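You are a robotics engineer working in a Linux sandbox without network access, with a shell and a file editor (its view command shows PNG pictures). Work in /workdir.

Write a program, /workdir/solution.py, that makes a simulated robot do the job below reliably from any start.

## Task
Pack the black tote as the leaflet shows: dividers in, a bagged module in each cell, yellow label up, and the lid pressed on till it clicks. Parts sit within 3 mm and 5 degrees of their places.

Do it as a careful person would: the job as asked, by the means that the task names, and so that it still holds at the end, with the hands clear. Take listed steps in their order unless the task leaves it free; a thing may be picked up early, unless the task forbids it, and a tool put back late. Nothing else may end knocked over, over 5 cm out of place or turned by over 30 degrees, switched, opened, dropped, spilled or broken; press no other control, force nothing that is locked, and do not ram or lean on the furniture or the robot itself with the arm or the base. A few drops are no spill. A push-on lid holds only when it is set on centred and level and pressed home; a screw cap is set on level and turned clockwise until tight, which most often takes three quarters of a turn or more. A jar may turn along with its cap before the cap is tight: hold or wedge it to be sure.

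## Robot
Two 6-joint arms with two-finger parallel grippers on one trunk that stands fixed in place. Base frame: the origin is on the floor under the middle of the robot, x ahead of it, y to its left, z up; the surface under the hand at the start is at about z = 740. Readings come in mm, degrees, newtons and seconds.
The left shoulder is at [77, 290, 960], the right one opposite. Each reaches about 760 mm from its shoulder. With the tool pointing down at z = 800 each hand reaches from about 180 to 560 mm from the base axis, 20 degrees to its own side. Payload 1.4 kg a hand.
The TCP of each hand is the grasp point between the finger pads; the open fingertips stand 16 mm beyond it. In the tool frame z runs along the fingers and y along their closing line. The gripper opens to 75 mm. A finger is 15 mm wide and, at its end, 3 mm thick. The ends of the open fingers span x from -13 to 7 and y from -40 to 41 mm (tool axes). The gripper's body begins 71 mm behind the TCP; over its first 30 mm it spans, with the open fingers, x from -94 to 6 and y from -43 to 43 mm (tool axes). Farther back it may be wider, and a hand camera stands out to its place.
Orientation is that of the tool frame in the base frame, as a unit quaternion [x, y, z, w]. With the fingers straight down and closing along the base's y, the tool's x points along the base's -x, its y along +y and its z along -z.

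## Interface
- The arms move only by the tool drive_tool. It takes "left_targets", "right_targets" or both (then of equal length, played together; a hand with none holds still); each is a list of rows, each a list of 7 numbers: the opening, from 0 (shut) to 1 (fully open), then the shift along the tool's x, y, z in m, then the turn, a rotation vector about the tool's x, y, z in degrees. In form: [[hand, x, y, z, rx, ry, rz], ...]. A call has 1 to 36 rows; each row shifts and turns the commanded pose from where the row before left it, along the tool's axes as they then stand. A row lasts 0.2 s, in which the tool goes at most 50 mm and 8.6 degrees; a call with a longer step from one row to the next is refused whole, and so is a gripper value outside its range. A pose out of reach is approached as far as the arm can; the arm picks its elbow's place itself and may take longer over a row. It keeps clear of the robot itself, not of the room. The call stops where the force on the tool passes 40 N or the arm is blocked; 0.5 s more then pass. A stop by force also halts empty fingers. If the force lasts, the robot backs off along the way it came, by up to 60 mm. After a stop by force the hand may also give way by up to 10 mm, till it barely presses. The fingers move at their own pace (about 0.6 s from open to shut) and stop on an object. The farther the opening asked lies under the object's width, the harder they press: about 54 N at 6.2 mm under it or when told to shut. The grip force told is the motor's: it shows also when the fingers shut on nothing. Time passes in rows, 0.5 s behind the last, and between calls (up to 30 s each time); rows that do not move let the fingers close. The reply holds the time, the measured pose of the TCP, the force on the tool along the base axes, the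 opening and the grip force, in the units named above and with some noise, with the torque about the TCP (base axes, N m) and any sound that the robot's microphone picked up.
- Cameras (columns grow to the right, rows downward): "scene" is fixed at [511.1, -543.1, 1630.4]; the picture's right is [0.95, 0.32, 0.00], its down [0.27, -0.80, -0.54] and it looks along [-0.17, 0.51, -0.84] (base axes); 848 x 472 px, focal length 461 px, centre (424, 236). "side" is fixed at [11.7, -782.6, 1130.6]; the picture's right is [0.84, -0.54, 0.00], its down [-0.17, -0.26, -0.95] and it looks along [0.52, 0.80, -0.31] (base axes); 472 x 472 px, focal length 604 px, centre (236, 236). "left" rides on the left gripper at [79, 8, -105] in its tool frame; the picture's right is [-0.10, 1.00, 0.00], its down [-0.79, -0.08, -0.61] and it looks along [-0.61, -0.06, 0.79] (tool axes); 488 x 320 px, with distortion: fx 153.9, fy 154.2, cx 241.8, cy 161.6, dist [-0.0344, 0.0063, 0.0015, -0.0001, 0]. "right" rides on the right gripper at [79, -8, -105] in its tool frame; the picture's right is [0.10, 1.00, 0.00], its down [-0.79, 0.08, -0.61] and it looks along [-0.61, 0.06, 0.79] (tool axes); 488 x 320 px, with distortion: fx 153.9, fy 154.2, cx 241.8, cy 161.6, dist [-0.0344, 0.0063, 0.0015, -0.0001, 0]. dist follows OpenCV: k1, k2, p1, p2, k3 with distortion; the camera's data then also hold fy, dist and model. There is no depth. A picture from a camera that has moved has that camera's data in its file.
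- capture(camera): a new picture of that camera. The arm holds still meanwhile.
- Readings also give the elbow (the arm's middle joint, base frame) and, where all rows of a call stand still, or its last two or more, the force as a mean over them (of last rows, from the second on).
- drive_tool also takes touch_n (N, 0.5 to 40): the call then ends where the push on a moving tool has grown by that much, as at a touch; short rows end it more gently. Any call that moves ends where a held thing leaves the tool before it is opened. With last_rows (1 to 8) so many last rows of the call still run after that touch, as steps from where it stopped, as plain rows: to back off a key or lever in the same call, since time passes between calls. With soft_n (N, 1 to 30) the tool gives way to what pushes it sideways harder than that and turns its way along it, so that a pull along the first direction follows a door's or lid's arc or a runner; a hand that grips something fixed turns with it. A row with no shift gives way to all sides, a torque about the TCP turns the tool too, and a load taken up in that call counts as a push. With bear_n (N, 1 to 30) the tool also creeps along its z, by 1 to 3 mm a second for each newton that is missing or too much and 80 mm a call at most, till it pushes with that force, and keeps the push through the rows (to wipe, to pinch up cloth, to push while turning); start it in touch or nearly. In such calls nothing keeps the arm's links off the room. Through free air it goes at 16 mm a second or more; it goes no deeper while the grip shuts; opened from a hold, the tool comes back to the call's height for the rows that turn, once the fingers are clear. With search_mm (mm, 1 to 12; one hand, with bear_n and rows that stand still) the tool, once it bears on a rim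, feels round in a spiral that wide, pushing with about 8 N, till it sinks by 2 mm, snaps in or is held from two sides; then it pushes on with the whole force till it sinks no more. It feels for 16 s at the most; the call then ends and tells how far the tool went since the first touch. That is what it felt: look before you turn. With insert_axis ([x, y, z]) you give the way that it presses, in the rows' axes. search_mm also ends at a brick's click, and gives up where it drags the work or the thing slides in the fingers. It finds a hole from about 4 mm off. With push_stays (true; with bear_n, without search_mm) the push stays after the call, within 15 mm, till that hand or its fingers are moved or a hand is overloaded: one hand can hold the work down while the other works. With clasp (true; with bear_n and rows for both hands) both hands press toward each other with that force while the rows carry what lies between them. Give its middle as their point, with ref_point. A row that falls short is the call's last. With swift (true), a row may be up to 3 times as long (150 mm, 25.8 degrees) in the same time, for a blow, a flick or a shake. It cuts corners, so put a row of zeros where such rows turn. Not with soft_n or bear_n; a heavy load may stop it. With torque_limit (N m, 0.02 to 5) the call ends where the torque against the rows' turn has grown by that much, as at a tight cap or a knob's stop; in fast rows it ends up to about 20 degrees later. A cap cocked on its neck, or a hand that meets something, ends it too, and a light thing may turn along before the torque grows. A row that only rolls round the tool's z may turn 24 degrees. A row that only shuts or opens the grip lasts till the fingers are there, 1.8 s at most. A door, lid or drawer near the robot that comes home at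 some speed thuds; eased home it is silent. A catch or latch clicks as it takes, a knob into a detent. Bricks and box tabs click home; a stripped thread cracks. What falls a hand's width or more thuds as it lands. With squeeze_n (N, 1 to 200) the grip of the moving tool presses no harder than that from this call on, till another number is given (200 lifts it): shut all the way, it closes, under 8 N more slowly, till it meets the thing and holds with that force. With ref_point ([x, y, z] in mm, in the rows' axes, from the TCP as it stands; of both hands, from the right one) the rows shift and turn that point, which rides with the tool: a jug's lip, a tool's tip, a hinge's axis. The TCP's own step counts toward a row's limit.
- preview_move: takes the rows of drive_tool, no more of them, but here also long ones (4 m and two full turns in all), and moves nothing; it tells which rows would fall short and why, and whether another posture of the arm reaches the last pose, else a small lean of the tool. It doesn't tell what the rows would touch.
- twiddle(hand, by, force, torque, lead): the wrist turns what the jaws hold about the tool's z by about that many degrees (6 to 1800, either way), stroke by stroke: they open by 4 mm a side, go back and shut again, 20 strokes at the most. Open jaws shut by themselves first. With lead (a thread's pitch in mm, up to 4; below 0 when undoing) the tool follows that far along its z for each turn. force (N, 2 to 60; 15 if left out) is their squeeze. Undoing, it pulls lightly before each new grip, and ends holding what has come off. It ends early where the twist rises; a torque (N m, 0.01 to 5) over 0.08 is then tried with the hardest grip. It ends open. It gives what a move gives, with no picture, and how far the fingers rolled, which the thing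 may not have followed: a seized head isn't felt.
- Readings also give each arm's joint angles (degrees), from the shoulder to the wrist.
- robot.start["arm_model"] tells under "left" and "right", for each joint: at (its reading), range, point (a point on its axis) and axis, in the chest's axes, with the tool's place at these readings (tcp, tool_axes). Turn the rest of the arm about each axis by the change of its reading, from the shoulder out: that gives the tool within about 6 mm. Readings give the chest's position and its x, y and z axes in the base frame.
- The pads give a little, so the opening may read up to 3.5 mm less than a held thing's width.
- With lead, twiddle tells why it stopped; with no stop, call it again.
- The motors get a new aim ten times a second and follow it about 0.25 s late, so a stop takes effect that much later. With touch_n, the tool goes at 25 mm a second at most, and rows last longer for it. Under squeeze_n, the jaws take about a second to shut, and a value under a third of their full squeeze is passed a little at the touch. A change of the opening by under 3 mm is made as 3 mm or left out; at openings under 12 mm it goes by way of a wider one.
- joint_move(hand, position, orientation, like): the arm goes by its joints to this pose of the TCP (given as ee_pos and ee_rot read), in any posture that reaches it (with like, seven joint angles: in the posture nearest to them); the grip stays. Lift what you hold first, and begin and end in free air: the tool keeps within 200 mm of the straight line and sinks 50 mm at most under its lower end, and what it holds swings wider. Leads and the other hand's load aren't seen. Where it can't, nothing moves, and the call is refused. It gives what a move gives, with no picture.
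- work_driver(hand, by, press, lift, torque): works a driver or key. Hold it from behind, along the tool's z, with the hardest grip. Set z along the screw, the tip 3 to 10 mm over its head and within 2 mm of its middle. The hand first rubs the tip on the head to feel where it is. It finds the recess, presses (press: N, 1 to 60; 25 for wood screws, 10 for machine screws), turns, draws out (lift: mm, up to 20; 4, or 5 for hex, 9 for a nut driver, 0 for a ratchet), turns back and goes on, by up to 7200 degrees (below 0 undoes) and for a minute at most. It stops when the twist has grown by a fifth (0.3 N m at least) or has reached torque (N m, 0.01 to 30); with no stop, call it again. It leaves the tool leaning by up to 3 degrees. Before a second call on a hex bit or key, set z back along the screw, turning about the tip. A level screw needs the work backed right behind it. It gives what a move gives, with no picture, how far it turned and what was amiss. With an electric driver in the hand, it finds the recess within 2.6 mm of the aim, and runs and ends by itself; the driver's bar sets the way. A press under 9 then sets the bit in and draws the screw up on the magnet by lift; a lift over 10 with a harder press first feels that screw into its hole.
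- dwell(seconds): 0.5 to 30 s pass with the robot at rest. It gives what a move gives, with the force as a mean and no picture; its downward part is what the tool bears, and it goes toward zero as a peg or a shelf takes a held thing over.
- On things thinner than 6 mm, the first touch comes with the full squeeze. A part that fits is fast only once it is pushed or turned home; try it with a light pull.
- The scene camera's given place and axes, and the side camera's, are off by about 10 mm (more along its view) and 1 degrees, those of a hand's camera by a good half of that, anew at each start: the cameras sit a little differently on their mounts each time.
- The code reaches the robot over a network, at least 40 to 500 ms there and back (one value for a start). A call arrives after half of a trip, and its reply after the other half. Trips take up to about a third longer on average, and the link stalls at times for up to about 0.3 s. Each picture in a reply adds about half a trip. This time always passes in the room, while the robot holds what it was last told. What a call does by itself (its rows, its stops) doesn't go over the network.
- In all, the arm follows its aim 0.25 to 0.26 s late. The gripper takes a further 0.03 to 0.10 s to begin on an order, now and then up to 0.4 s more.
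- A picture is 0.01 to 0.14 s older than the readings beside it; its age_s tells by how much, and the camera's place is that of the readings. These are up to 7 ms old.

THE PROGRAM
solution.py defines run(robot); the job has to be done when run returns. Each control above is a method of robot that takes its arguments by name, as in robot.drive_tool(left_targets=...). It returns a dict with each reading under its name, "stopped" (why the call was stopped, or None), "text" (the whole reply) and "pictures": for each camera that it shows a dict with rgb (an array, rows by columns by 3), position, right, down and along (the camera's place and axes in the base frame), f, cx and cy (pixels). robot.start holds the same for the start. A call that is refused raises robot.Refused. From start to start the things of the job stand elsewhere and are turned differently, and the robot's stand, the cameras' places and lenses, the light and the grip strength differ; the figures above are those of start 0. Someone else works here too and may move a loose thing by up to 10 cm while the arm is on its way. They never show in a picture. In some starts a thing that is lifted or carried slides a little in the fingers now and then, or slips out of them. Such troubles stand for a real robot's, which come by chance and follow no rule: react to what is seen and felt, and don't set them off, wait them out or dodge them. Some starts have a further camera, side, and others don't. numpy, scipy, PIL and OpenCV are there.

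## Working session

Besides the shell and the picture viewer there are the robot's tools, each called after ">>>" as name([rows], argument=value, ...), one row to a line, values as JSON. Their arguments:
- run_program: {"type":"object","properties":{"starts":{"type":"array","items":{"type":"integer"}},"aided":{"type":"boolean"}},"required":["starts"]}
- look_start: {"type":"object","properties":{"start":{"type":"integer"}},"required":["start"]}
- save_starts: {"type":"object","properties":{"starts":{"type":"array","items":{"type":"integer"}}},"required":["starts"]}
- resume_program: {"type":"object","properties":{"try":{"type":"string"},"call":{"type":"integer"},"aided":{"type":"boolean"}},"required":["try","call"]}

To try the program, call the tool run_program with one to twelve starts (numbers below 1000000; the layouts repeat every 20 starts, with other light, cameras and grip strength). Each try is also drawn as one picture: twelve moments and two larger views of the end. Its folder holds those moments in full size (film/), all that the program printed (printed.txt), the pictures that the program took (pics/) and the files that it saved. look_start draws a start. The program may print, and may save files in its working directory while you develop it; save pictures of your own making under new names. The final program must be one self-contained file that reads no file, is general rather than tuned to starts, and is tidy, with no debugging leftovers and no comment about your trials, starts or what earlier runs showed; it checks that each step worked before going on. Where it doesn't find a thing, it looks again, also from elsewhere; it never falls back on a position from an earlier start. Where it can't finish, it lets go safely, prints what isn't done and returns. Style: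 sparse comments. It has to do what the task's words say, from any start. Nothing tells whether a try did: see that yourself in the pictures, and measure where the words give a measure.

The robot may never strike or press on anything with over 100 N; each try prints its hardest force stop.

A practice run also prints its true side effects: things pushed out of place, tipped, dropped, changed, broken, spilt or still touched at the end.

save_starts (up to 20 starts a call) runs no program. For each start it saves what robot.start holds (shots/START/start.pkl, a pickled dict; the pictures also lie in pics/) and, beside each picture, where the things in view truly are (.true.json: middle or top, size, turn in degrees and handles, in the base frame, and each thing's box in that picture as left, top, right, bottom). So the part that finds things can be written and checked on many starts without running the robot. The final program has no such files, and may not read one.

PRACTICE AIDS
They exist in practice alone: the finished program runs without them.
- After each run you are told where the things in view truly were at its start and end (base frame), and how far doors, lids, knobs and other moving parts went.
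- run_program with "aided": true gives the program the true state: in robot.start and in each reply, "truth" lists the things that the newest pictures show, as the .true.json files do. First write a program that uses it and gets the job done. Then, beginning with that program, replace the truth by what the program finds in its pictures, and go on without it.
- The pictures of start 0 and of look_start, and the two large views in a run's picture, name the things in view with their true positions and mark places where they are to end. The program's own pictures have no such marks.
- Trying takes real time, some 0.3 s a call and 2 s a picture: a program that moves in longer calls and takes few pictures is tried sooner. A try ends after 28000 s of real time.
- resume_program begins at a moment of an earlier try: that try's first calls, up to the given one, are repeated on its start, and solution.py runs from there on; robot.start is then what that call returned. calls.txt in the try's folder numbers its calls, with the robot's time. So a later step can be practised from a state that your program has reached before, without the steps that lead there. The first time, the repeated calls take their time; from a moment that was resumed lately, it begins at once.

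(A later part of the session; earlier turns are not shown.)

```bash
cd /workdir && ls -la . src dev tmp runs && wc -l src/* dev/*
```

```text
.:
total 48
drwxr-xr-x  9 agent agent 4096 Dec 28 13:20 .
drwxr-xr-x 22 root  root  4096 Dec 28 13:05 ..
drwxr-xr-x  2 agent agent 4096 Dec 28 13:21 dev
drwxr-xr-x  2 agent agent 4096 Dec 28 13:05 pics
drwxr-xr-x  8 agent agent 4096 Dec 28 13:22 runs
drwxr-xr-x 22 agent agent 4096 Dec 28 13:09 shots
-rw-r--r--  1 agent agent 5389 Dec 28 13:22 solution.py
drwxr-xr-x  2 agent agent 4096 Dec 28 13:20 src
drwxr-xr-x  3 agent agent 4096 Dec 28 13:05 start0
drwxr-xr-x  2 agent agent 4096 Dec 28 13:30 tmp

dev:
total 44
drwxr-xr-x 2 agent agent 4096 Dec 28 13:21 .
drwxr-xr-x 9 agent agent 4096 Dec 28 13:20 ..
-rw-r--r-- 1 agent agent 4982 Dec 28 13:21 ba.py
-rw-r--r-- 1 agent agent 2198 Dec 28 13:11 base.py
-rw-r--r-- 1 agent agent 1967 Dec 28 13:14 kin.py
-rw-r--r-- 1 agent agent 1796 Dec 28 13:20 lib.py
-rw-r--r-- 1 agent agent 1825 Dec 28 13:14 reach.py
-rw-r--r-- 1 agent agent  909 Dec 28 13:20 rect.py
-rw-r--r-- 1 agent agent  376 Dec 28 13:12 truth.py
-rw-r--r-- 1 agent agent  977 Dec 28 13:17 view.py

runs:
total 32
drwxr-xr-x 8 agent agent 4096 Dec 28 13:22 .
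drwxr-xr-x 9 agent agent 4096 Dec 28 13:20 ..
drwxr-xr-x 4 agent agent 4096 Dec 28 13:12 002_start0
drwxr-xr-x 3 agent agent 4096 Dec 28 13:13 003_start17
drwxr-xr-x 4 agent agent 4096 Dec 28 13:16 004_start1
drwxr-xr-x 4 agent agent 4096 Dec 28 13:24 005_start11
drwxr-xr-x 4 agent agent 4096 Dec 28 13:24 005_start27
drwxr-xr-x 4 agent agent 4096 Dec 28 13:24 005_start7

src:
total 28
drwxr-xr-x 2 agent agent  4096 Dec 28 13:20 .
drwxr-xr-x 9 agent agent  4096 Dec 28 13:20 ..
-rw-r--r-- 1 agent agent  1177 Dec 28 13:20 a_head.py
-rw-r--r-- 1 agent agent  2054 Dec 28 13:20 c_shapes.py
-rw-r--r-- 1 agent agent 11227 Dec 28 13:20 d_vision.py

tmp:
total 21484
drwxr-xr-x 2 agent agent    4096 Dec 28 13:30 .
drwxr-xr-x 9 agent agent    4096 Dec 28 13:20 ..
-rw-r--r-- 1 agent agent 2452305 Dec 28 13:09 scene0.png
-rw-r--r-- 1 agent agent 2429838 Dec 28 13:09 scene12.png
-rw-r--r-- 1 agent agent 2401147 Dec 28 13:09 scene16.png
-rw-r--r-- 1 agent agent 2400470 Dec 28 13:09 scene4.png
-rw-r--r-- 1 agent agent 2400718 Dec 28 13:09 scene8.png
-rw-r--r-- 1 agent agent 5023368 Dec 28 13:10 sides.png
-rw-r--r-- 1 agent agent     939 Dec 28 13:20 t1.py
-rw-r--r-- 1 agent agent    1285 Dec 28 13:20 t2.py
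-rw-r--r-- 1 agent agent     993 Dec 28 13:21 t3.py
-rw-r--r-- 1 agent agent     892 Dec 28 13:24 t4.py
-rw-r--r-- 1 agent agent    1144 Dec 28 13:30 t5.py
-rw-r--r-- 1 agent agent    4442 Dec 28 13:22 v004.pkl
-rw-r--r-- 1 agent agent 1077710 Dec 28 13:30 v005.pkl
-rw-r--r-- 1 agent agent 3752305 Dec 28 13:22 z.png
   52 src/a_head.py
   50 src/c_shapes.py
  218 src/d_vision.py
   75 dev/ba.py
   43 dev/base.py
   34 dev/kin.py
   33 dev/lib.py
   34 dev/reach.py
   12 dev/rect.py
    8 dev/truth.py
   17 dev/view.py
  576 total
```

```bash
cd /workdir && cat src/*.py
```

```text
"""Packs the transit tote: short divider, three long dividers, eight bagged modules, lid."""
import itertools

import cv2
import numpy as np
from scipy.spatial import ConvexHull
from scipy.spatial.transform import Rotation

TABLE = 740.0
SIDE = {'left': 1, 'right': -1}


# ---------------------------------------------------------------- poses (4 x 4, mm and degrees)

def pose(p=(0, 0, 0), rot=(0, 0, 0)):
    T = np.eye(4)
    T[:3, :3] = rot if np.ndim(rot) == 2 else Rotation.from_rotvec(rot, degrees=True).as_matrix()
    T[:3, 3] = p
    return T


def shift(x=0.0, y=0.0, z=0.0):
    return pose((x, y, z))


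def turn(x=0.0, y=0.0, z=0.0):
    return pose(rot=(x, y, z))


def inv(T):
    return pose(-T[:3, :3].T @ T[:3, 3], T[:3, :3].T)


def apply(T, points):
    return np.asarray(points, float) @ T[:3, :3].T + T[:3, 3]


def twist(T):
    """Shift and rotation vector of a pose, as six numbers."""
    return np.r_[T[:3, 3], Rotation.from_matrix(T[:3, :3]).as_rotvec(degrees=True)]


def yaw_of(T):
    return np.degrees(np.arctan2(T[1, 0], T[0, 0]))


def unit(v):
    return v / np.maximum(np.linalg.norm(v, axis=-1, keepdims=True), 1e-9)


DOWN = turn(y=180)


# ---------------------------------------------------------------- shapes

class Solid:
    """A convex body of one colour. Its outline is fitted to pictures unless it is only in the way."""

    def __init__(self, points, colour, outline=True, opaque=True):
        hull = ConvexHull(points)
        self.colour, self.outline, self.opaque = colour, outline, opaque
        self.points = hull.points[hull.vertices]
        self.middle = self.points.mean(0)
        self.planes, face = np.unique(hull.equations.round(5) + 0.0, axis=0, return_inverse=True)
        face = face.ravel()
        edges = [(*np.delete(corners, k), face[i], face[j])
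                 for i, corners in enumerate(hull.simplices)
                 for k, j in enumerate(hull.neighbors[i]) if face[i] < face[j]]
        edges = np.array(edges)
        self.ends, self.faces = hull.points[edges[:, :2]], edges[:, 2:]

    def silhouette(self, eye):
        front = self.planes[:, :3] @ eye + self.planes[:, 3] > 0
        return self.ends[front[self.faces[:, 0]] != front[self.faces[:, 1]]]

    def depth(self, eye, rays):
        """How far along each ray it is entered; infinite where it is missed."""
        gap = self.planes[:, :3] @ eye + self.planes[:, 3]
        rate = rays @ self.planes[:, :3].T
        t = -gap / np.where(np.abs(rate) < 1e-9, 1e-9, rate)
        near = np.where(rate < 0, t, -np.inf).max(1)
        far = np.where(rate >= 0, t, np.inf).min(1)
        return np.where((near < far) & (far > 0), np.maximum(near, 0), np.inf)

    def distance(self, points):
        return (points @ self.planes[:, :3].T + self.planes[:, 3]).max(-1)


def corners(xs, ys, zs):
    xs, ys, zs = [(-v, v) if np.isscalar(v) else v for v in (xs, ys, zs)]
    return np.array(list(itertools.product(xs, ys, zs)), float)


def box(xs, ys, zs, colour, **options):
    return Solid(corners(xs, ys, zs), colour, **options)


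class Thing:
    def __init__(self, solids, T=None, name=''):
        self.solids, self.name = solids, name
        self.T = np.eye(4) if T is None else T


# ---------------------------------------------------------------- pictures

def ramp(x, low, high):
    return np.clip((x - low) / (high - low), 0, 1)


def colour_maps(rgb):
    """How much each pixel looks like each material, from 0 to 1."""
    smooth = cv2.GaussianBlur(rgb, (0, 0), 0.6) + 4
    r, g, b = np.moveaxis(smooth, 2, 0)
    red, blue, light = np.log(r / g), np.log(b / g), smooth.mean(2)
    mat = ramp(-red, 0.25, 0.55) * ramp(-blue, -0.25, -0.12)
    level = np.median(g[mat > 0.9]) if (mat > 0.9).sum() > 500 else 90.0
    plain = ramp(-np.abs(red), -0.36, -0.12) * ramp(-np.abs(blue), -0.32, -0.14)
    yellow = ramp(-blue, 0.6, 0.85) * ramp(red, -0.2, -0.05) * ramp(-red, -0.45, -0.3) * ramp(g / level, 0.6, 0.9)
    return {
        'mat': mat,
        'black': plain * ramp(-light / level, -1.25, -0.95),
        'grey': plain * ramp(light / level, 0.85, 1.15),
        'blue': ramp(blue, 0.17, 0.4) * ramp(-red, 0.0, 0.15),
        'card': ramp(red - blue, 0.17, 0.42) * ramp(-blue, 0.05, 0.2) * ramp(red, -0.05, 0.08) * (1 - yellow),
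        'pink': ramp(red, 0.1, 0.28) * ramp(blue, -0.2, -0.02) * ramp(-red, -1.1, -0.85),
        'yellow': yellow,
    }


class View:
    """One picture with its lens and its place T in the world."""

    def __init__(self, picture, T):
        self.T = T
        self.focal = np.array([picture['f'], picture.get('fy', picture['f'])], float)
        self.centre = np.array([picture['cx'], picture['cy']], float)
        self.dist = np.array(picture.get('dist', np.zeros(5)), float)
        self.rgb = picture['rgb'].astype(np.float32)
        self.size = np.array(self.rgb.shape[1::-1])
        self.maps = colour_maps(self.rgb)
        self.maps['bag'] = np.minimum(1, self.maps['pink'] + self.maps['yellow'])
        self.hidden = np.zeros(self.rgb.shape[:2], np.float32)

    def pixels(self, local):
        xy = local[..., :2] / np.maximum(local[..., 2:], 1e-3)
        x, y = xy[..., 0], xy[..., 1]
        k1, k2, p1, p2, k3 = self.dist
        r2 = np.minimum(x * x + y * y, 6.0)
        radial = 1 + r2 * (k1 + r2 * (k2 + r2 * k3))
        bent = np.stack([x * radial + 2 * p1 * np.clip(x * y, -3, 3) + p2 * r2 * (1 + 2 * x * x / (x * x + y * y + 1e-9)),
                         y * radial + 2 * p2 * np.clip(x * y, -3, 3) + p1 * r2 * (1 + 2 * y * y / (x * x + y * y + 1e-9))], -1)
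        return bent * self.focal + self.centre - 0.5

    def project(self, points):
        return self.pixels(apply(inv(self.T), points))

    def rays(self, uv):
        local = np.ones(uv.shape[:-1] + (3,))
        local[..., :2] = (uv - self.centre) / self.focal
        for _ in range(4):
            local[..., :2] += (uv - self.pixels(local)) / self.focal
        return unit(local) @ self.T[:3, :3].T

    def on_plane(self, uv, z):
        rays, eye = self.rays(np.asarray(uv, float)), self.T[:3, 3]
        return eye + rays * ((z - eye[2]) / np.minimum(rays[..., 2:], -1e-3))

    def sample(self, image, uv, outside=0.0):
        flat = uv.reshape(-1, 2).astype(np.float32)
        rows = -(-len(flat) // 1000) + 1
        grid = np.resize(flat if len(flat) else np.zeros((1, 2), np.float32), (rows, 1000, 2))
        values = cv2.remap(image, grid, None, cv2.INTER_LINEAR, borderValue=(outside,) * 3)
        return values.reshape(rows * 1000, -1)[:len(flat)].reshape(uv.shape[:-1] + image.shape[2:])

    def covered(self, uv):
        return self.sample(self.hidden, uv, 1.0) > 0.05

    def hide(self, thing, margin):
        """Leaves out the part of the picture that a thing covers."""
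        mask = np.zeros(self.hidden.shape, np.uint8)
        for solid in thing.solids:
            local = apply(inv(self.T) @ thing.T, solid.ends)
            local = np.linspace(local[:, 0], local[:, 1], 6).reshape(-1, 3)
            uv = self.pixels(local[local[:, 2] > 5]).clip(-3000, 3000)
            if len(uv) > 2:
                cv2.fillConvexPoly(mask, cv2.convexHull(uv.round().astype(np.int32)), 1)
        disc = cv2.getStructuringElement(cv2.MORPH_ELLIPSE, (2 * margin + 1,) * 2)
        self.hidden = np.maximum(self.hidden, cv2.dilate(mask, disc))

    def cast(self, uv, things):
        """The colour and the distance of what the model shows at these pixels."""
        rays, colours = self.rays(uv), np.full(len(uv), '', object)
        nearest = np.full(len(uv), np.inf)
        for thing in things:
            eye, local = apply(inv(thing.T), self.T[:3, 3]), rays @ thing.T[:3, :3]
            for solid in thing.solids:
                if solid.opaque:
                    depth = solid.depth(eye, local)
                    colours[depth < nearest] = solid.colour
                    nearest = np.minimum(nearest, depth)
        return colours, nearest


def outline(view, thing, things, spacing=3.0):
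    """Points on the thing's visible outline, with outward normals in the picture."""
    eye, to_camera = apply(inv(thing.T), view.T[:3, 3]), inv(view.T) @ thing.T
    points, normals, colours = [np.zeros((0, 3))], [np.zeros((0, 2))], []
    for solid in thing.solids:
        if not solid.outline:
            continue
        for a, b in solid.silhouette(eye):
            line = np.linspace(a, b, 24)
            local = apply(to_camera, line)
            uv = view.pixels(local)
            seen = (local[:, 2] > 10) & (np.abs(uv - view.size / 2) < view.size / 2 + 30).all(1)
            run = np.r_[0, np.cumsum(np.linalg.norm(np.diff(uv, axis=0), axis=1) * (seen[1:] & seen[:-1]))]
            if run[-1] < spacing:
                continue
            count = int(run[-1] / spacing)
            share = np.interp((np.arange(count) + 0.5) * run[-1] / count, run, np.linspace(0, 1, 24))
            p = a + share[:, None] * (b - a)
            uv = view.pixels(apply(to_camera, p))
            along = unit(view.pixels(apply(to_camera, p + unit(b - a) * 0.1)) - uv)
            normal = along[:, ::-1] * [1, -1]
            inward = view.pixels(apply(to_camera, p + unit(solid.middle - p) * 0.1)) - uv
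            points.append(p)
            normals.append(normal * -np.sign((normal * inward).sum(1, keepdims=True)))
            colours += [solid.colour] * count
    points, normals, colours = np.vstack(points), np.vstack(normals), np.array(colours, object)
    local = apply(to_camera, points)
    uv = view.pixels(local)
    keep = ~view.covered(uv + 3 * normals) & ~view.covered(uv - 2 * normals)
    points, normals, colours, uv = points[keep], normals[keep], colours[keep], uv[keep]
    distance = np.linalg.norm(local[keep], axis=1)
    _, inner = view.cast(uv - 0.3 * normals, things)
    beside, outer = view.cast(uv + 1.5 * normals, things)
    beyond, _ = view.cast(uv + 3.5 * normals, things)
    keep = (inner > distance - 6) & (outer > distance - 4) & (beside != colours) & (beyond != colours)
    return points[keep], normals[keep], colours[keep]


def find_edges(view, uv, normals, colours, reach):
    """Where along each normal the colour ends (pixels), and how clearly."""
    steps = np.arange(-reach - 3, reach + 3.1, 0.5)
    along = normals[:, ::-1] * [1, -1]
    grid = (uv[:, None, None] + steps[None, :, None, None] * normals[:, None, None]
            + np.array([-1.0, 0.0, 1.0])[None, None, :, None] * along[:, None, None])
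    member = np.zeros(grid.shape[:2])
    for colour in set(colours):
        member[colours == colour] = view.sample(view.maps[colour], grid[colours == colour]).mean(2)
    n = len(steps) - 12
    inner = sum(member[:, k:k + n] for k in (2, 3, 4)) / 3
    outer = sum(member[:, k:k + n] for k in (8, 9, 10)) / 3
    blocked = view.covered(grid[:, :, 1])
    score = (inner - outer) * ~(blocked[:, 2:2 + n] | blocked[:, 10:10 + n])
    best = np.argmax(score * (1 - 0.4 * (steps[6:-6] / reach) ** 2), 1)
    rows = np.arange(len(uv))
    window = view.sample(view.rgb, grid).mean(2)[rows[:, None], best[:, None] + np.arange(13)]
    contrast = window[:, 10:12].mean(1) - window[:, 1:3].mean(1)
    axis = contrast + 3 * contrast.mean(1, keepdims=True)
    rise = np.maximum(np.diff((window * axis[:, None]).sum(2), axis=1), 0)
    rise = np.maximum(rise - 0.35 * rise.max(1, keepdims=True), 0) + 1e-9
    fine = rise @ (np.arange(12) - 5.5) / rise.sum(1) / 2
    return steps[6 + best] + fine, ramp(score[rows, best], 0.2, 0.5)


class Fit:
    """Moves the camera and the things, each within its leeway, till their outlines lie on the picture's edges.

    A leeway is six standard deviations (mm, degrees) along the mover's own axes; that of the camera
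    is about the frame `pivot`.
    """

    def __init__(self, view, things, leeway, camera=None, pivot=None, reaches=(12, 8, 5, 3, 2)):
        pivot = view.T if pivot is None else pivot
        mount = inv(pivot) @ view.T
        starts = [pivot] + [thing.T for thing in leeway]
        sigma = np.concatenate([np.zeros(6) if s is None else s for s in [camera, *leeway.values()]])
        x = np.zeros(len(sigma))
        for reach in reaches:
            marks = []
            for thing in leeway:
                points, normals, colours = outline(view, thing, things)
                uv = view.project(apply(thing.T, points))
                offset, weight = find_edges(view, uv, normals, colours, reach)
                marks.append((points, normals, uv + offset[:, None] * normals, weight))
            for scale in np.maximum(0.45, reach * np.array([0.6, 0.3, 0.2, 0.15])):
                normal, pull = np.eye(len(x)), -x.copy()
                self.found = {}
                for k, (thing, (points, normals, target, weight)) in enumerate(zip(leeway, marks), 1):
                    miss, rates = self.residuals(view, thing, points, normals, target, mount)
                    columns = np.r_[0:6, 6 * k:6 * k + 6]
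                    rates = rates * sigma[columns]
                    w = weight / (1 + (miss / scale) ** 2) ** 2 / (2 * scale) ** 2
                    normal[np.ix_(columns, columns)] += rates.T @ (rates * w[:, None])
                    pull[columns] += rates.T @ (w * miss)
                    self.found[thing] = (int(((weight > 0.3) & (np.abs(miss) < 1.2)).sum()), len(miss))
                x += np.linalg.solve(normal, pull)
                moves = (x * sigma).reshape(-1, 6)
                view.T = pivot @ pose(*moves[0].reshape(2, 3)) @ mount
                for thing, start, move in zip(leeway, starts[1:], moves[1:]):
                    thing.T = start @ pose(*move.reshape(2, 3))
        self.covariance = np.linalg.inv(normal) * np.outer(sigma, sigma)
        self.marks = marks

    @staticmethod
    def residuals(view, thing, points, normals, target, mount):
        to_camera = inv(view.T) @ thing.T
        local = apply(to_camera, points)
        uv = view.pixels(local)
        slope = np.stack([((view.pixels(local + 0.01 * e) - uv) * normals).sum(1) for e in np.eye(3)], 1) * 100
        own, about = slope @ to_camera[:3, :3], slope @ mount[:3, :3].T
        rates = np.hstack([-about, -np.radians(np.cross(apply(mount, local), about)),
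                           own, np.radians(np.cross(points, own))])
        return ((target - uv) * normals).sum(1), rates

    def share(self, thing):
        hits, total = self.found[thing]
        return hits / max(total, 12)
```

```bash
cd /workdir && cat dev/kin.py dev/base.py dev/truth.py dev/view.py dev/lib.py
```

```text
import numpy as np
from scipy.spatial.transform import Rotation as Rot
LO = np.array([-148, -88, 2, -88, 2, -118.]); HI = np.array([173, 118, 175, 88, 178, 118.])
SIDE = {'left': 1, 'right': -1}
FORE = np.hypot(245, 60); BEND = np.degrees(np.arctan2(60, 245))
def ik(h, p, R):
    s = SIDE[h]
    c = p - 44 * R[..., 0] - 166.3 * R[..., 2] - np.array([60, 300 * s, 960.])
    az = np.arctan2(c[..., 1], c[..., 0])
    r = np.stack([np.cos(az), np.sin(az), 0 * az], -1); n = np.stack([-np.sin(az), np.cos(az), 0 * az], -1)
    z = R[..., 2]
    zr, zn, zz = (z * r).sum(-1), (z * n).sum(-1), z[..., 2]
    pitch = np.arctan2(zr, -zz)
    u = (c * r).sum(-1) - 20 - 74 * np.sin(pitch); w = c[..., 2] + 74 * np.cos(pitch)
    d = np.hypot(u, w)
    e = np.arccos(np.clip((d * d - 264 ** 2 - FORE ** 2) / (2 * 264 * FORE), -1, 1))
    q2 = np.degrees(np.arctan2(u, w) - np.arctan2(FORE * np.sin(e), 264 + FORE * np.cos(e)))
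    q3 = np.degrees(e) + BEND
    q4 = 180 - np.degrees(pitch) - q2 - q3
    a5 = r * np.cos(pitch)[..., None] + np.array([0, 0, 1.]) * np.sin(pitch)[..., None]
    q5 = 90 + s * np.degrees(np.arcsin(zn))
    q6 = s * np.degrees(np.arctan2((R[..., 1] * a5).sum(-1) * -1, -(R[..., 0] * a5).sum(-1)))
    return np.stack([-s * np.degrees(az), q2, q3, q4, q5, q6], -1), 264 + FORE - d
def fk(h, q, frames=False):
    s = SIDE[h]
    P = np.array([[60, 300 * s, 960], [80, 300 * s, 960], [80, 300 * s, 1224], [325, 300 * s, 1284], [325, 300 * s, 1210], [325, 300 * s, 1210.]])
    A = np.array([[0, 0, -s], [0, 1, 0], [0, 1, 0], [0, 1, 0], [s, 0, 0], [0, 0, s]], float)
    dq = np.array(q) - [0, 0, 90, 90, 90, 0]
    p = np.array([281, 300 * s, 1043.7]); R = np.diag([-1, 1, -1.])
    for j in range(6):
        T = Rot.from_rotvec(A[j] * dq[j], degrees=True).as_matrix(); c = P[j].copy()
        P[j + 1:] = (P[j + 1:] - c) @ T.T + c; A[j + 1:] = A[j + 1:] @ T.T
        p = T @ (p - c) + c; R = T @ R
    return (p, R, P, A) if frames else (p, R)
import numpy as np, cv2, pickle, time
from scipy.spatial.transform import Rotation as Rot

DOWN = np.diag([-1.0, 1.0, -1.0])
def rz(a): return Rot.from_euler('z', a, degrees=True).as_matrix()
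def ry(a): return Rot.from_euler('y', a, degrees=True).as_matrix()
def rx(a): return Rot.from_euler('x', a, degrees=True).as_matrix()

class Dev:
    def __init__(s, robot):
        s.r = robot; s.last = robot.start; s.log = []
        s.cmd = {h: s.pose(h) for h in ('left', 'right')}
        s.open = {'left': 1.0, 'right': 1.0}
    def pose(s, h, rep=None):
        rep = rep or s.last
        return np.array(rep[h + '_ee_pos'], float), Rot.from_quat(rep[h + '_ee_rot']).as_matrix()
    def rows(s, p0, R0, p, R, o, step=45, astep=8):
        rv = Rot.from_matrix(R0.T @ R).as_rotvec(degrees=True)
        n = int(max(1, np.ceil(np.linalg.norm(p - p0) / step), np.ceil(np.linalg.norm(rv) / astep)))
        out = []; Rk = R0
        for k in range(n):
            out.append([o, *(Rk.T @ (p - p0) / n / 1000), *(rv / n)])
            Rk = Rk @ Rot.from_rotvec(rv / n, degrees=True).as_matrix()
        return [[float(x) for x in r] for r in out]
    def keep(s, tag, rep):
        s.log.append((tag, rep))
        if 'left_ee_pos' in rep: s.last = rep
        return rep
    def go(s, h, p, R, o=None, frm='read', tag='go', extra=0, step=45, **kw):
        p = np.array(p, float)
        if o is not None: s.open[h] = o
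        p0, R0 = s.pose(h) if frm == 'read' else s.cmd[h]
        rows = s.rows(p0, R0, p, R, s.open[h], step) + [[s.open[h], 0, 0, 0, 0, 0, 0]] * extra
        t0 = time.time()
        rep = s.keep(tag, s.r.drive_tool(**{h + '_targets': rows}, **kw))
        s.cmd[h] = (p, R)
        q, Q = s.pose(h)
        print(tag, h, 'rows', len(rows), 'err', np.round(q - p, 1), np.round(Rot.from_matrix(Q @ R.T).as_rotvec(degrees=True), 2), 'F', rep[h + '_force'], 'gap', rep[h+'_finger_gap'], 'stop', rep['stopped'], list(rep.get('pictures', {})), 't', rep['t'], 'real %.1f' % (time.time() - t0))
        return rep
    def cap(s, c, tag='cap'):
        return s.keep(tag, s.r.capture(camera=c))
    def save(s):
        pickle.dump([('start', s.r.start)] + s.log, open('log.pkl', 'wb'))
import json, glob, pickle, numpy as np
def truth(i):
    T = []
    for f in sorted(glob.glob(f'/workdir/shots/{i}/pics/*.true.json')):
        for t in json.load(open(f))['things']:
            if not any(u['name'] == t['name'] and u['centre'] == t['centre'] for u in T): T.append(t)
    return T
def start(i): return pickle.load(open(f'/workdir/shots/{i}/start.pkl', 'rb'))
import pickle, cv2, numpy as np, sys
def pics(run):
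    L = pickle.load(open(f'/workdir/runs/{run}/log.pkl', 'rb')); out = []; last = None
    for t, r in L:
        if 'left_ee_pos' in r: last = r
        if t != 'start':
            for c, p in r.get('pictures', {}).items(): out.append((c, p, last))
    return out
def sheet(ims, cols, path, labels=None, scale=1):
    ims = [cv2.resize(np.ascontiguousarray(i), None, fx=scale, fy=scale, interpolation=cv2.INTER_CUBIC) for i in ims]
    H = max(i.shape[0] for i in ims); W = max(i.shape[1] for i in ims)
    S = np.zeros((H * -(-len(ims) // cols), W * cols, 3), np.uint8)
    for k, i in enumerate(ims):
        i = np.ascontiguousarray(i[:, :, ::-1]); cv2.putText(i, str(labels[k] if labels else k), (4, 16), 0, 0.5, (0, 0, 255), 1)
        S[k // cols * H:k // cols * H + i.shape[0], k % cols * W:k % cols * W + i.shape[1]] = i
    cv2.imwrite(path, S)
def gam(im, g=0.6): return (255 * (im / 255.) ** g).astype(np.uint8)
import sys, pickle, glob
sys.path.insert(0, '/workdir/dev')
import numpy as np
np.set_printoptions(precision=2, suppress=True, linewidth=200)
for _f in sorted(glob.glob('/workdir/src/*.py')):
    exec(compile(open(_f).read(), _f, 'exec'))
from view import pics, sheet, gam
from truth import truth, start
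def cam_pose(p): 
    R = np.array([p['right'], p['down'], p['along']]).T; u, _, v = np.linalg.svd(R)
    return pose(p['position'], u @ v)
def read_pose(r, h): return pose(r[h + '_ee_pos'], Rotation.from_quat(r[h + '_ee_rot']).as_matrix())
def draw(view, things, S=3, fit=None, crop=None, g=0.6, wire=False):
    im = cv2.resize(gam(view.rgb.clip(0, 255), g), None, fx=S, fy=S, interpolation=cv2.INTER_CUBIC)
    px = lambda uv: tuple(int(round(((x + .5) * S - .5) * 8)) for x in uv)
    cs, _ = cv2.findContours(cv2.resize((view.hidden > 0).astype(np.uint8), None, fx=S, fy=S, interpolation=cv2.INTER_NEAREST), cv2.RETR_LIST, cv2.CHAIN_APPROX_SIMPLE)
    cv2.drawContours(im, cs, -1, (255, 128, 0), 1)
    for t in things:
        if wire:
            for s in t.solids:
                for a, b in s.ends:
                    L = apply(inv(view.T) @ t.T, np.linspace(a, b, 12))
                    L = L[L[:, 2] > 5]
                    uv = view.pixels(L).clip(-2000, 2000)
                    for u, v in zip(uv, uv[1:]): cv2.line(im, px(u), px(v), (255, 0, 255), 1, cv2.LINE_AA, 3)
        else:
            P, N, C = outline(view, t, things)
            for uv in view.project(apply(t.T, P)): cv2.circle(im, px(uv), 8, (255, 0, 255), -1, cv2.LINE_AA, 3)
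    if fit:
        for P, N, tg, w in fit.marks:
            for uv in tg[w > 0.3]: cv2.circle(im, px(uv), 7, (255, 255, 0), -1, cv2.LINE_AA, 3)
    if crop: im = im[crop[1] * S:crop[3] * S, crop[0] * S:crop[2] * S]
    return im
```

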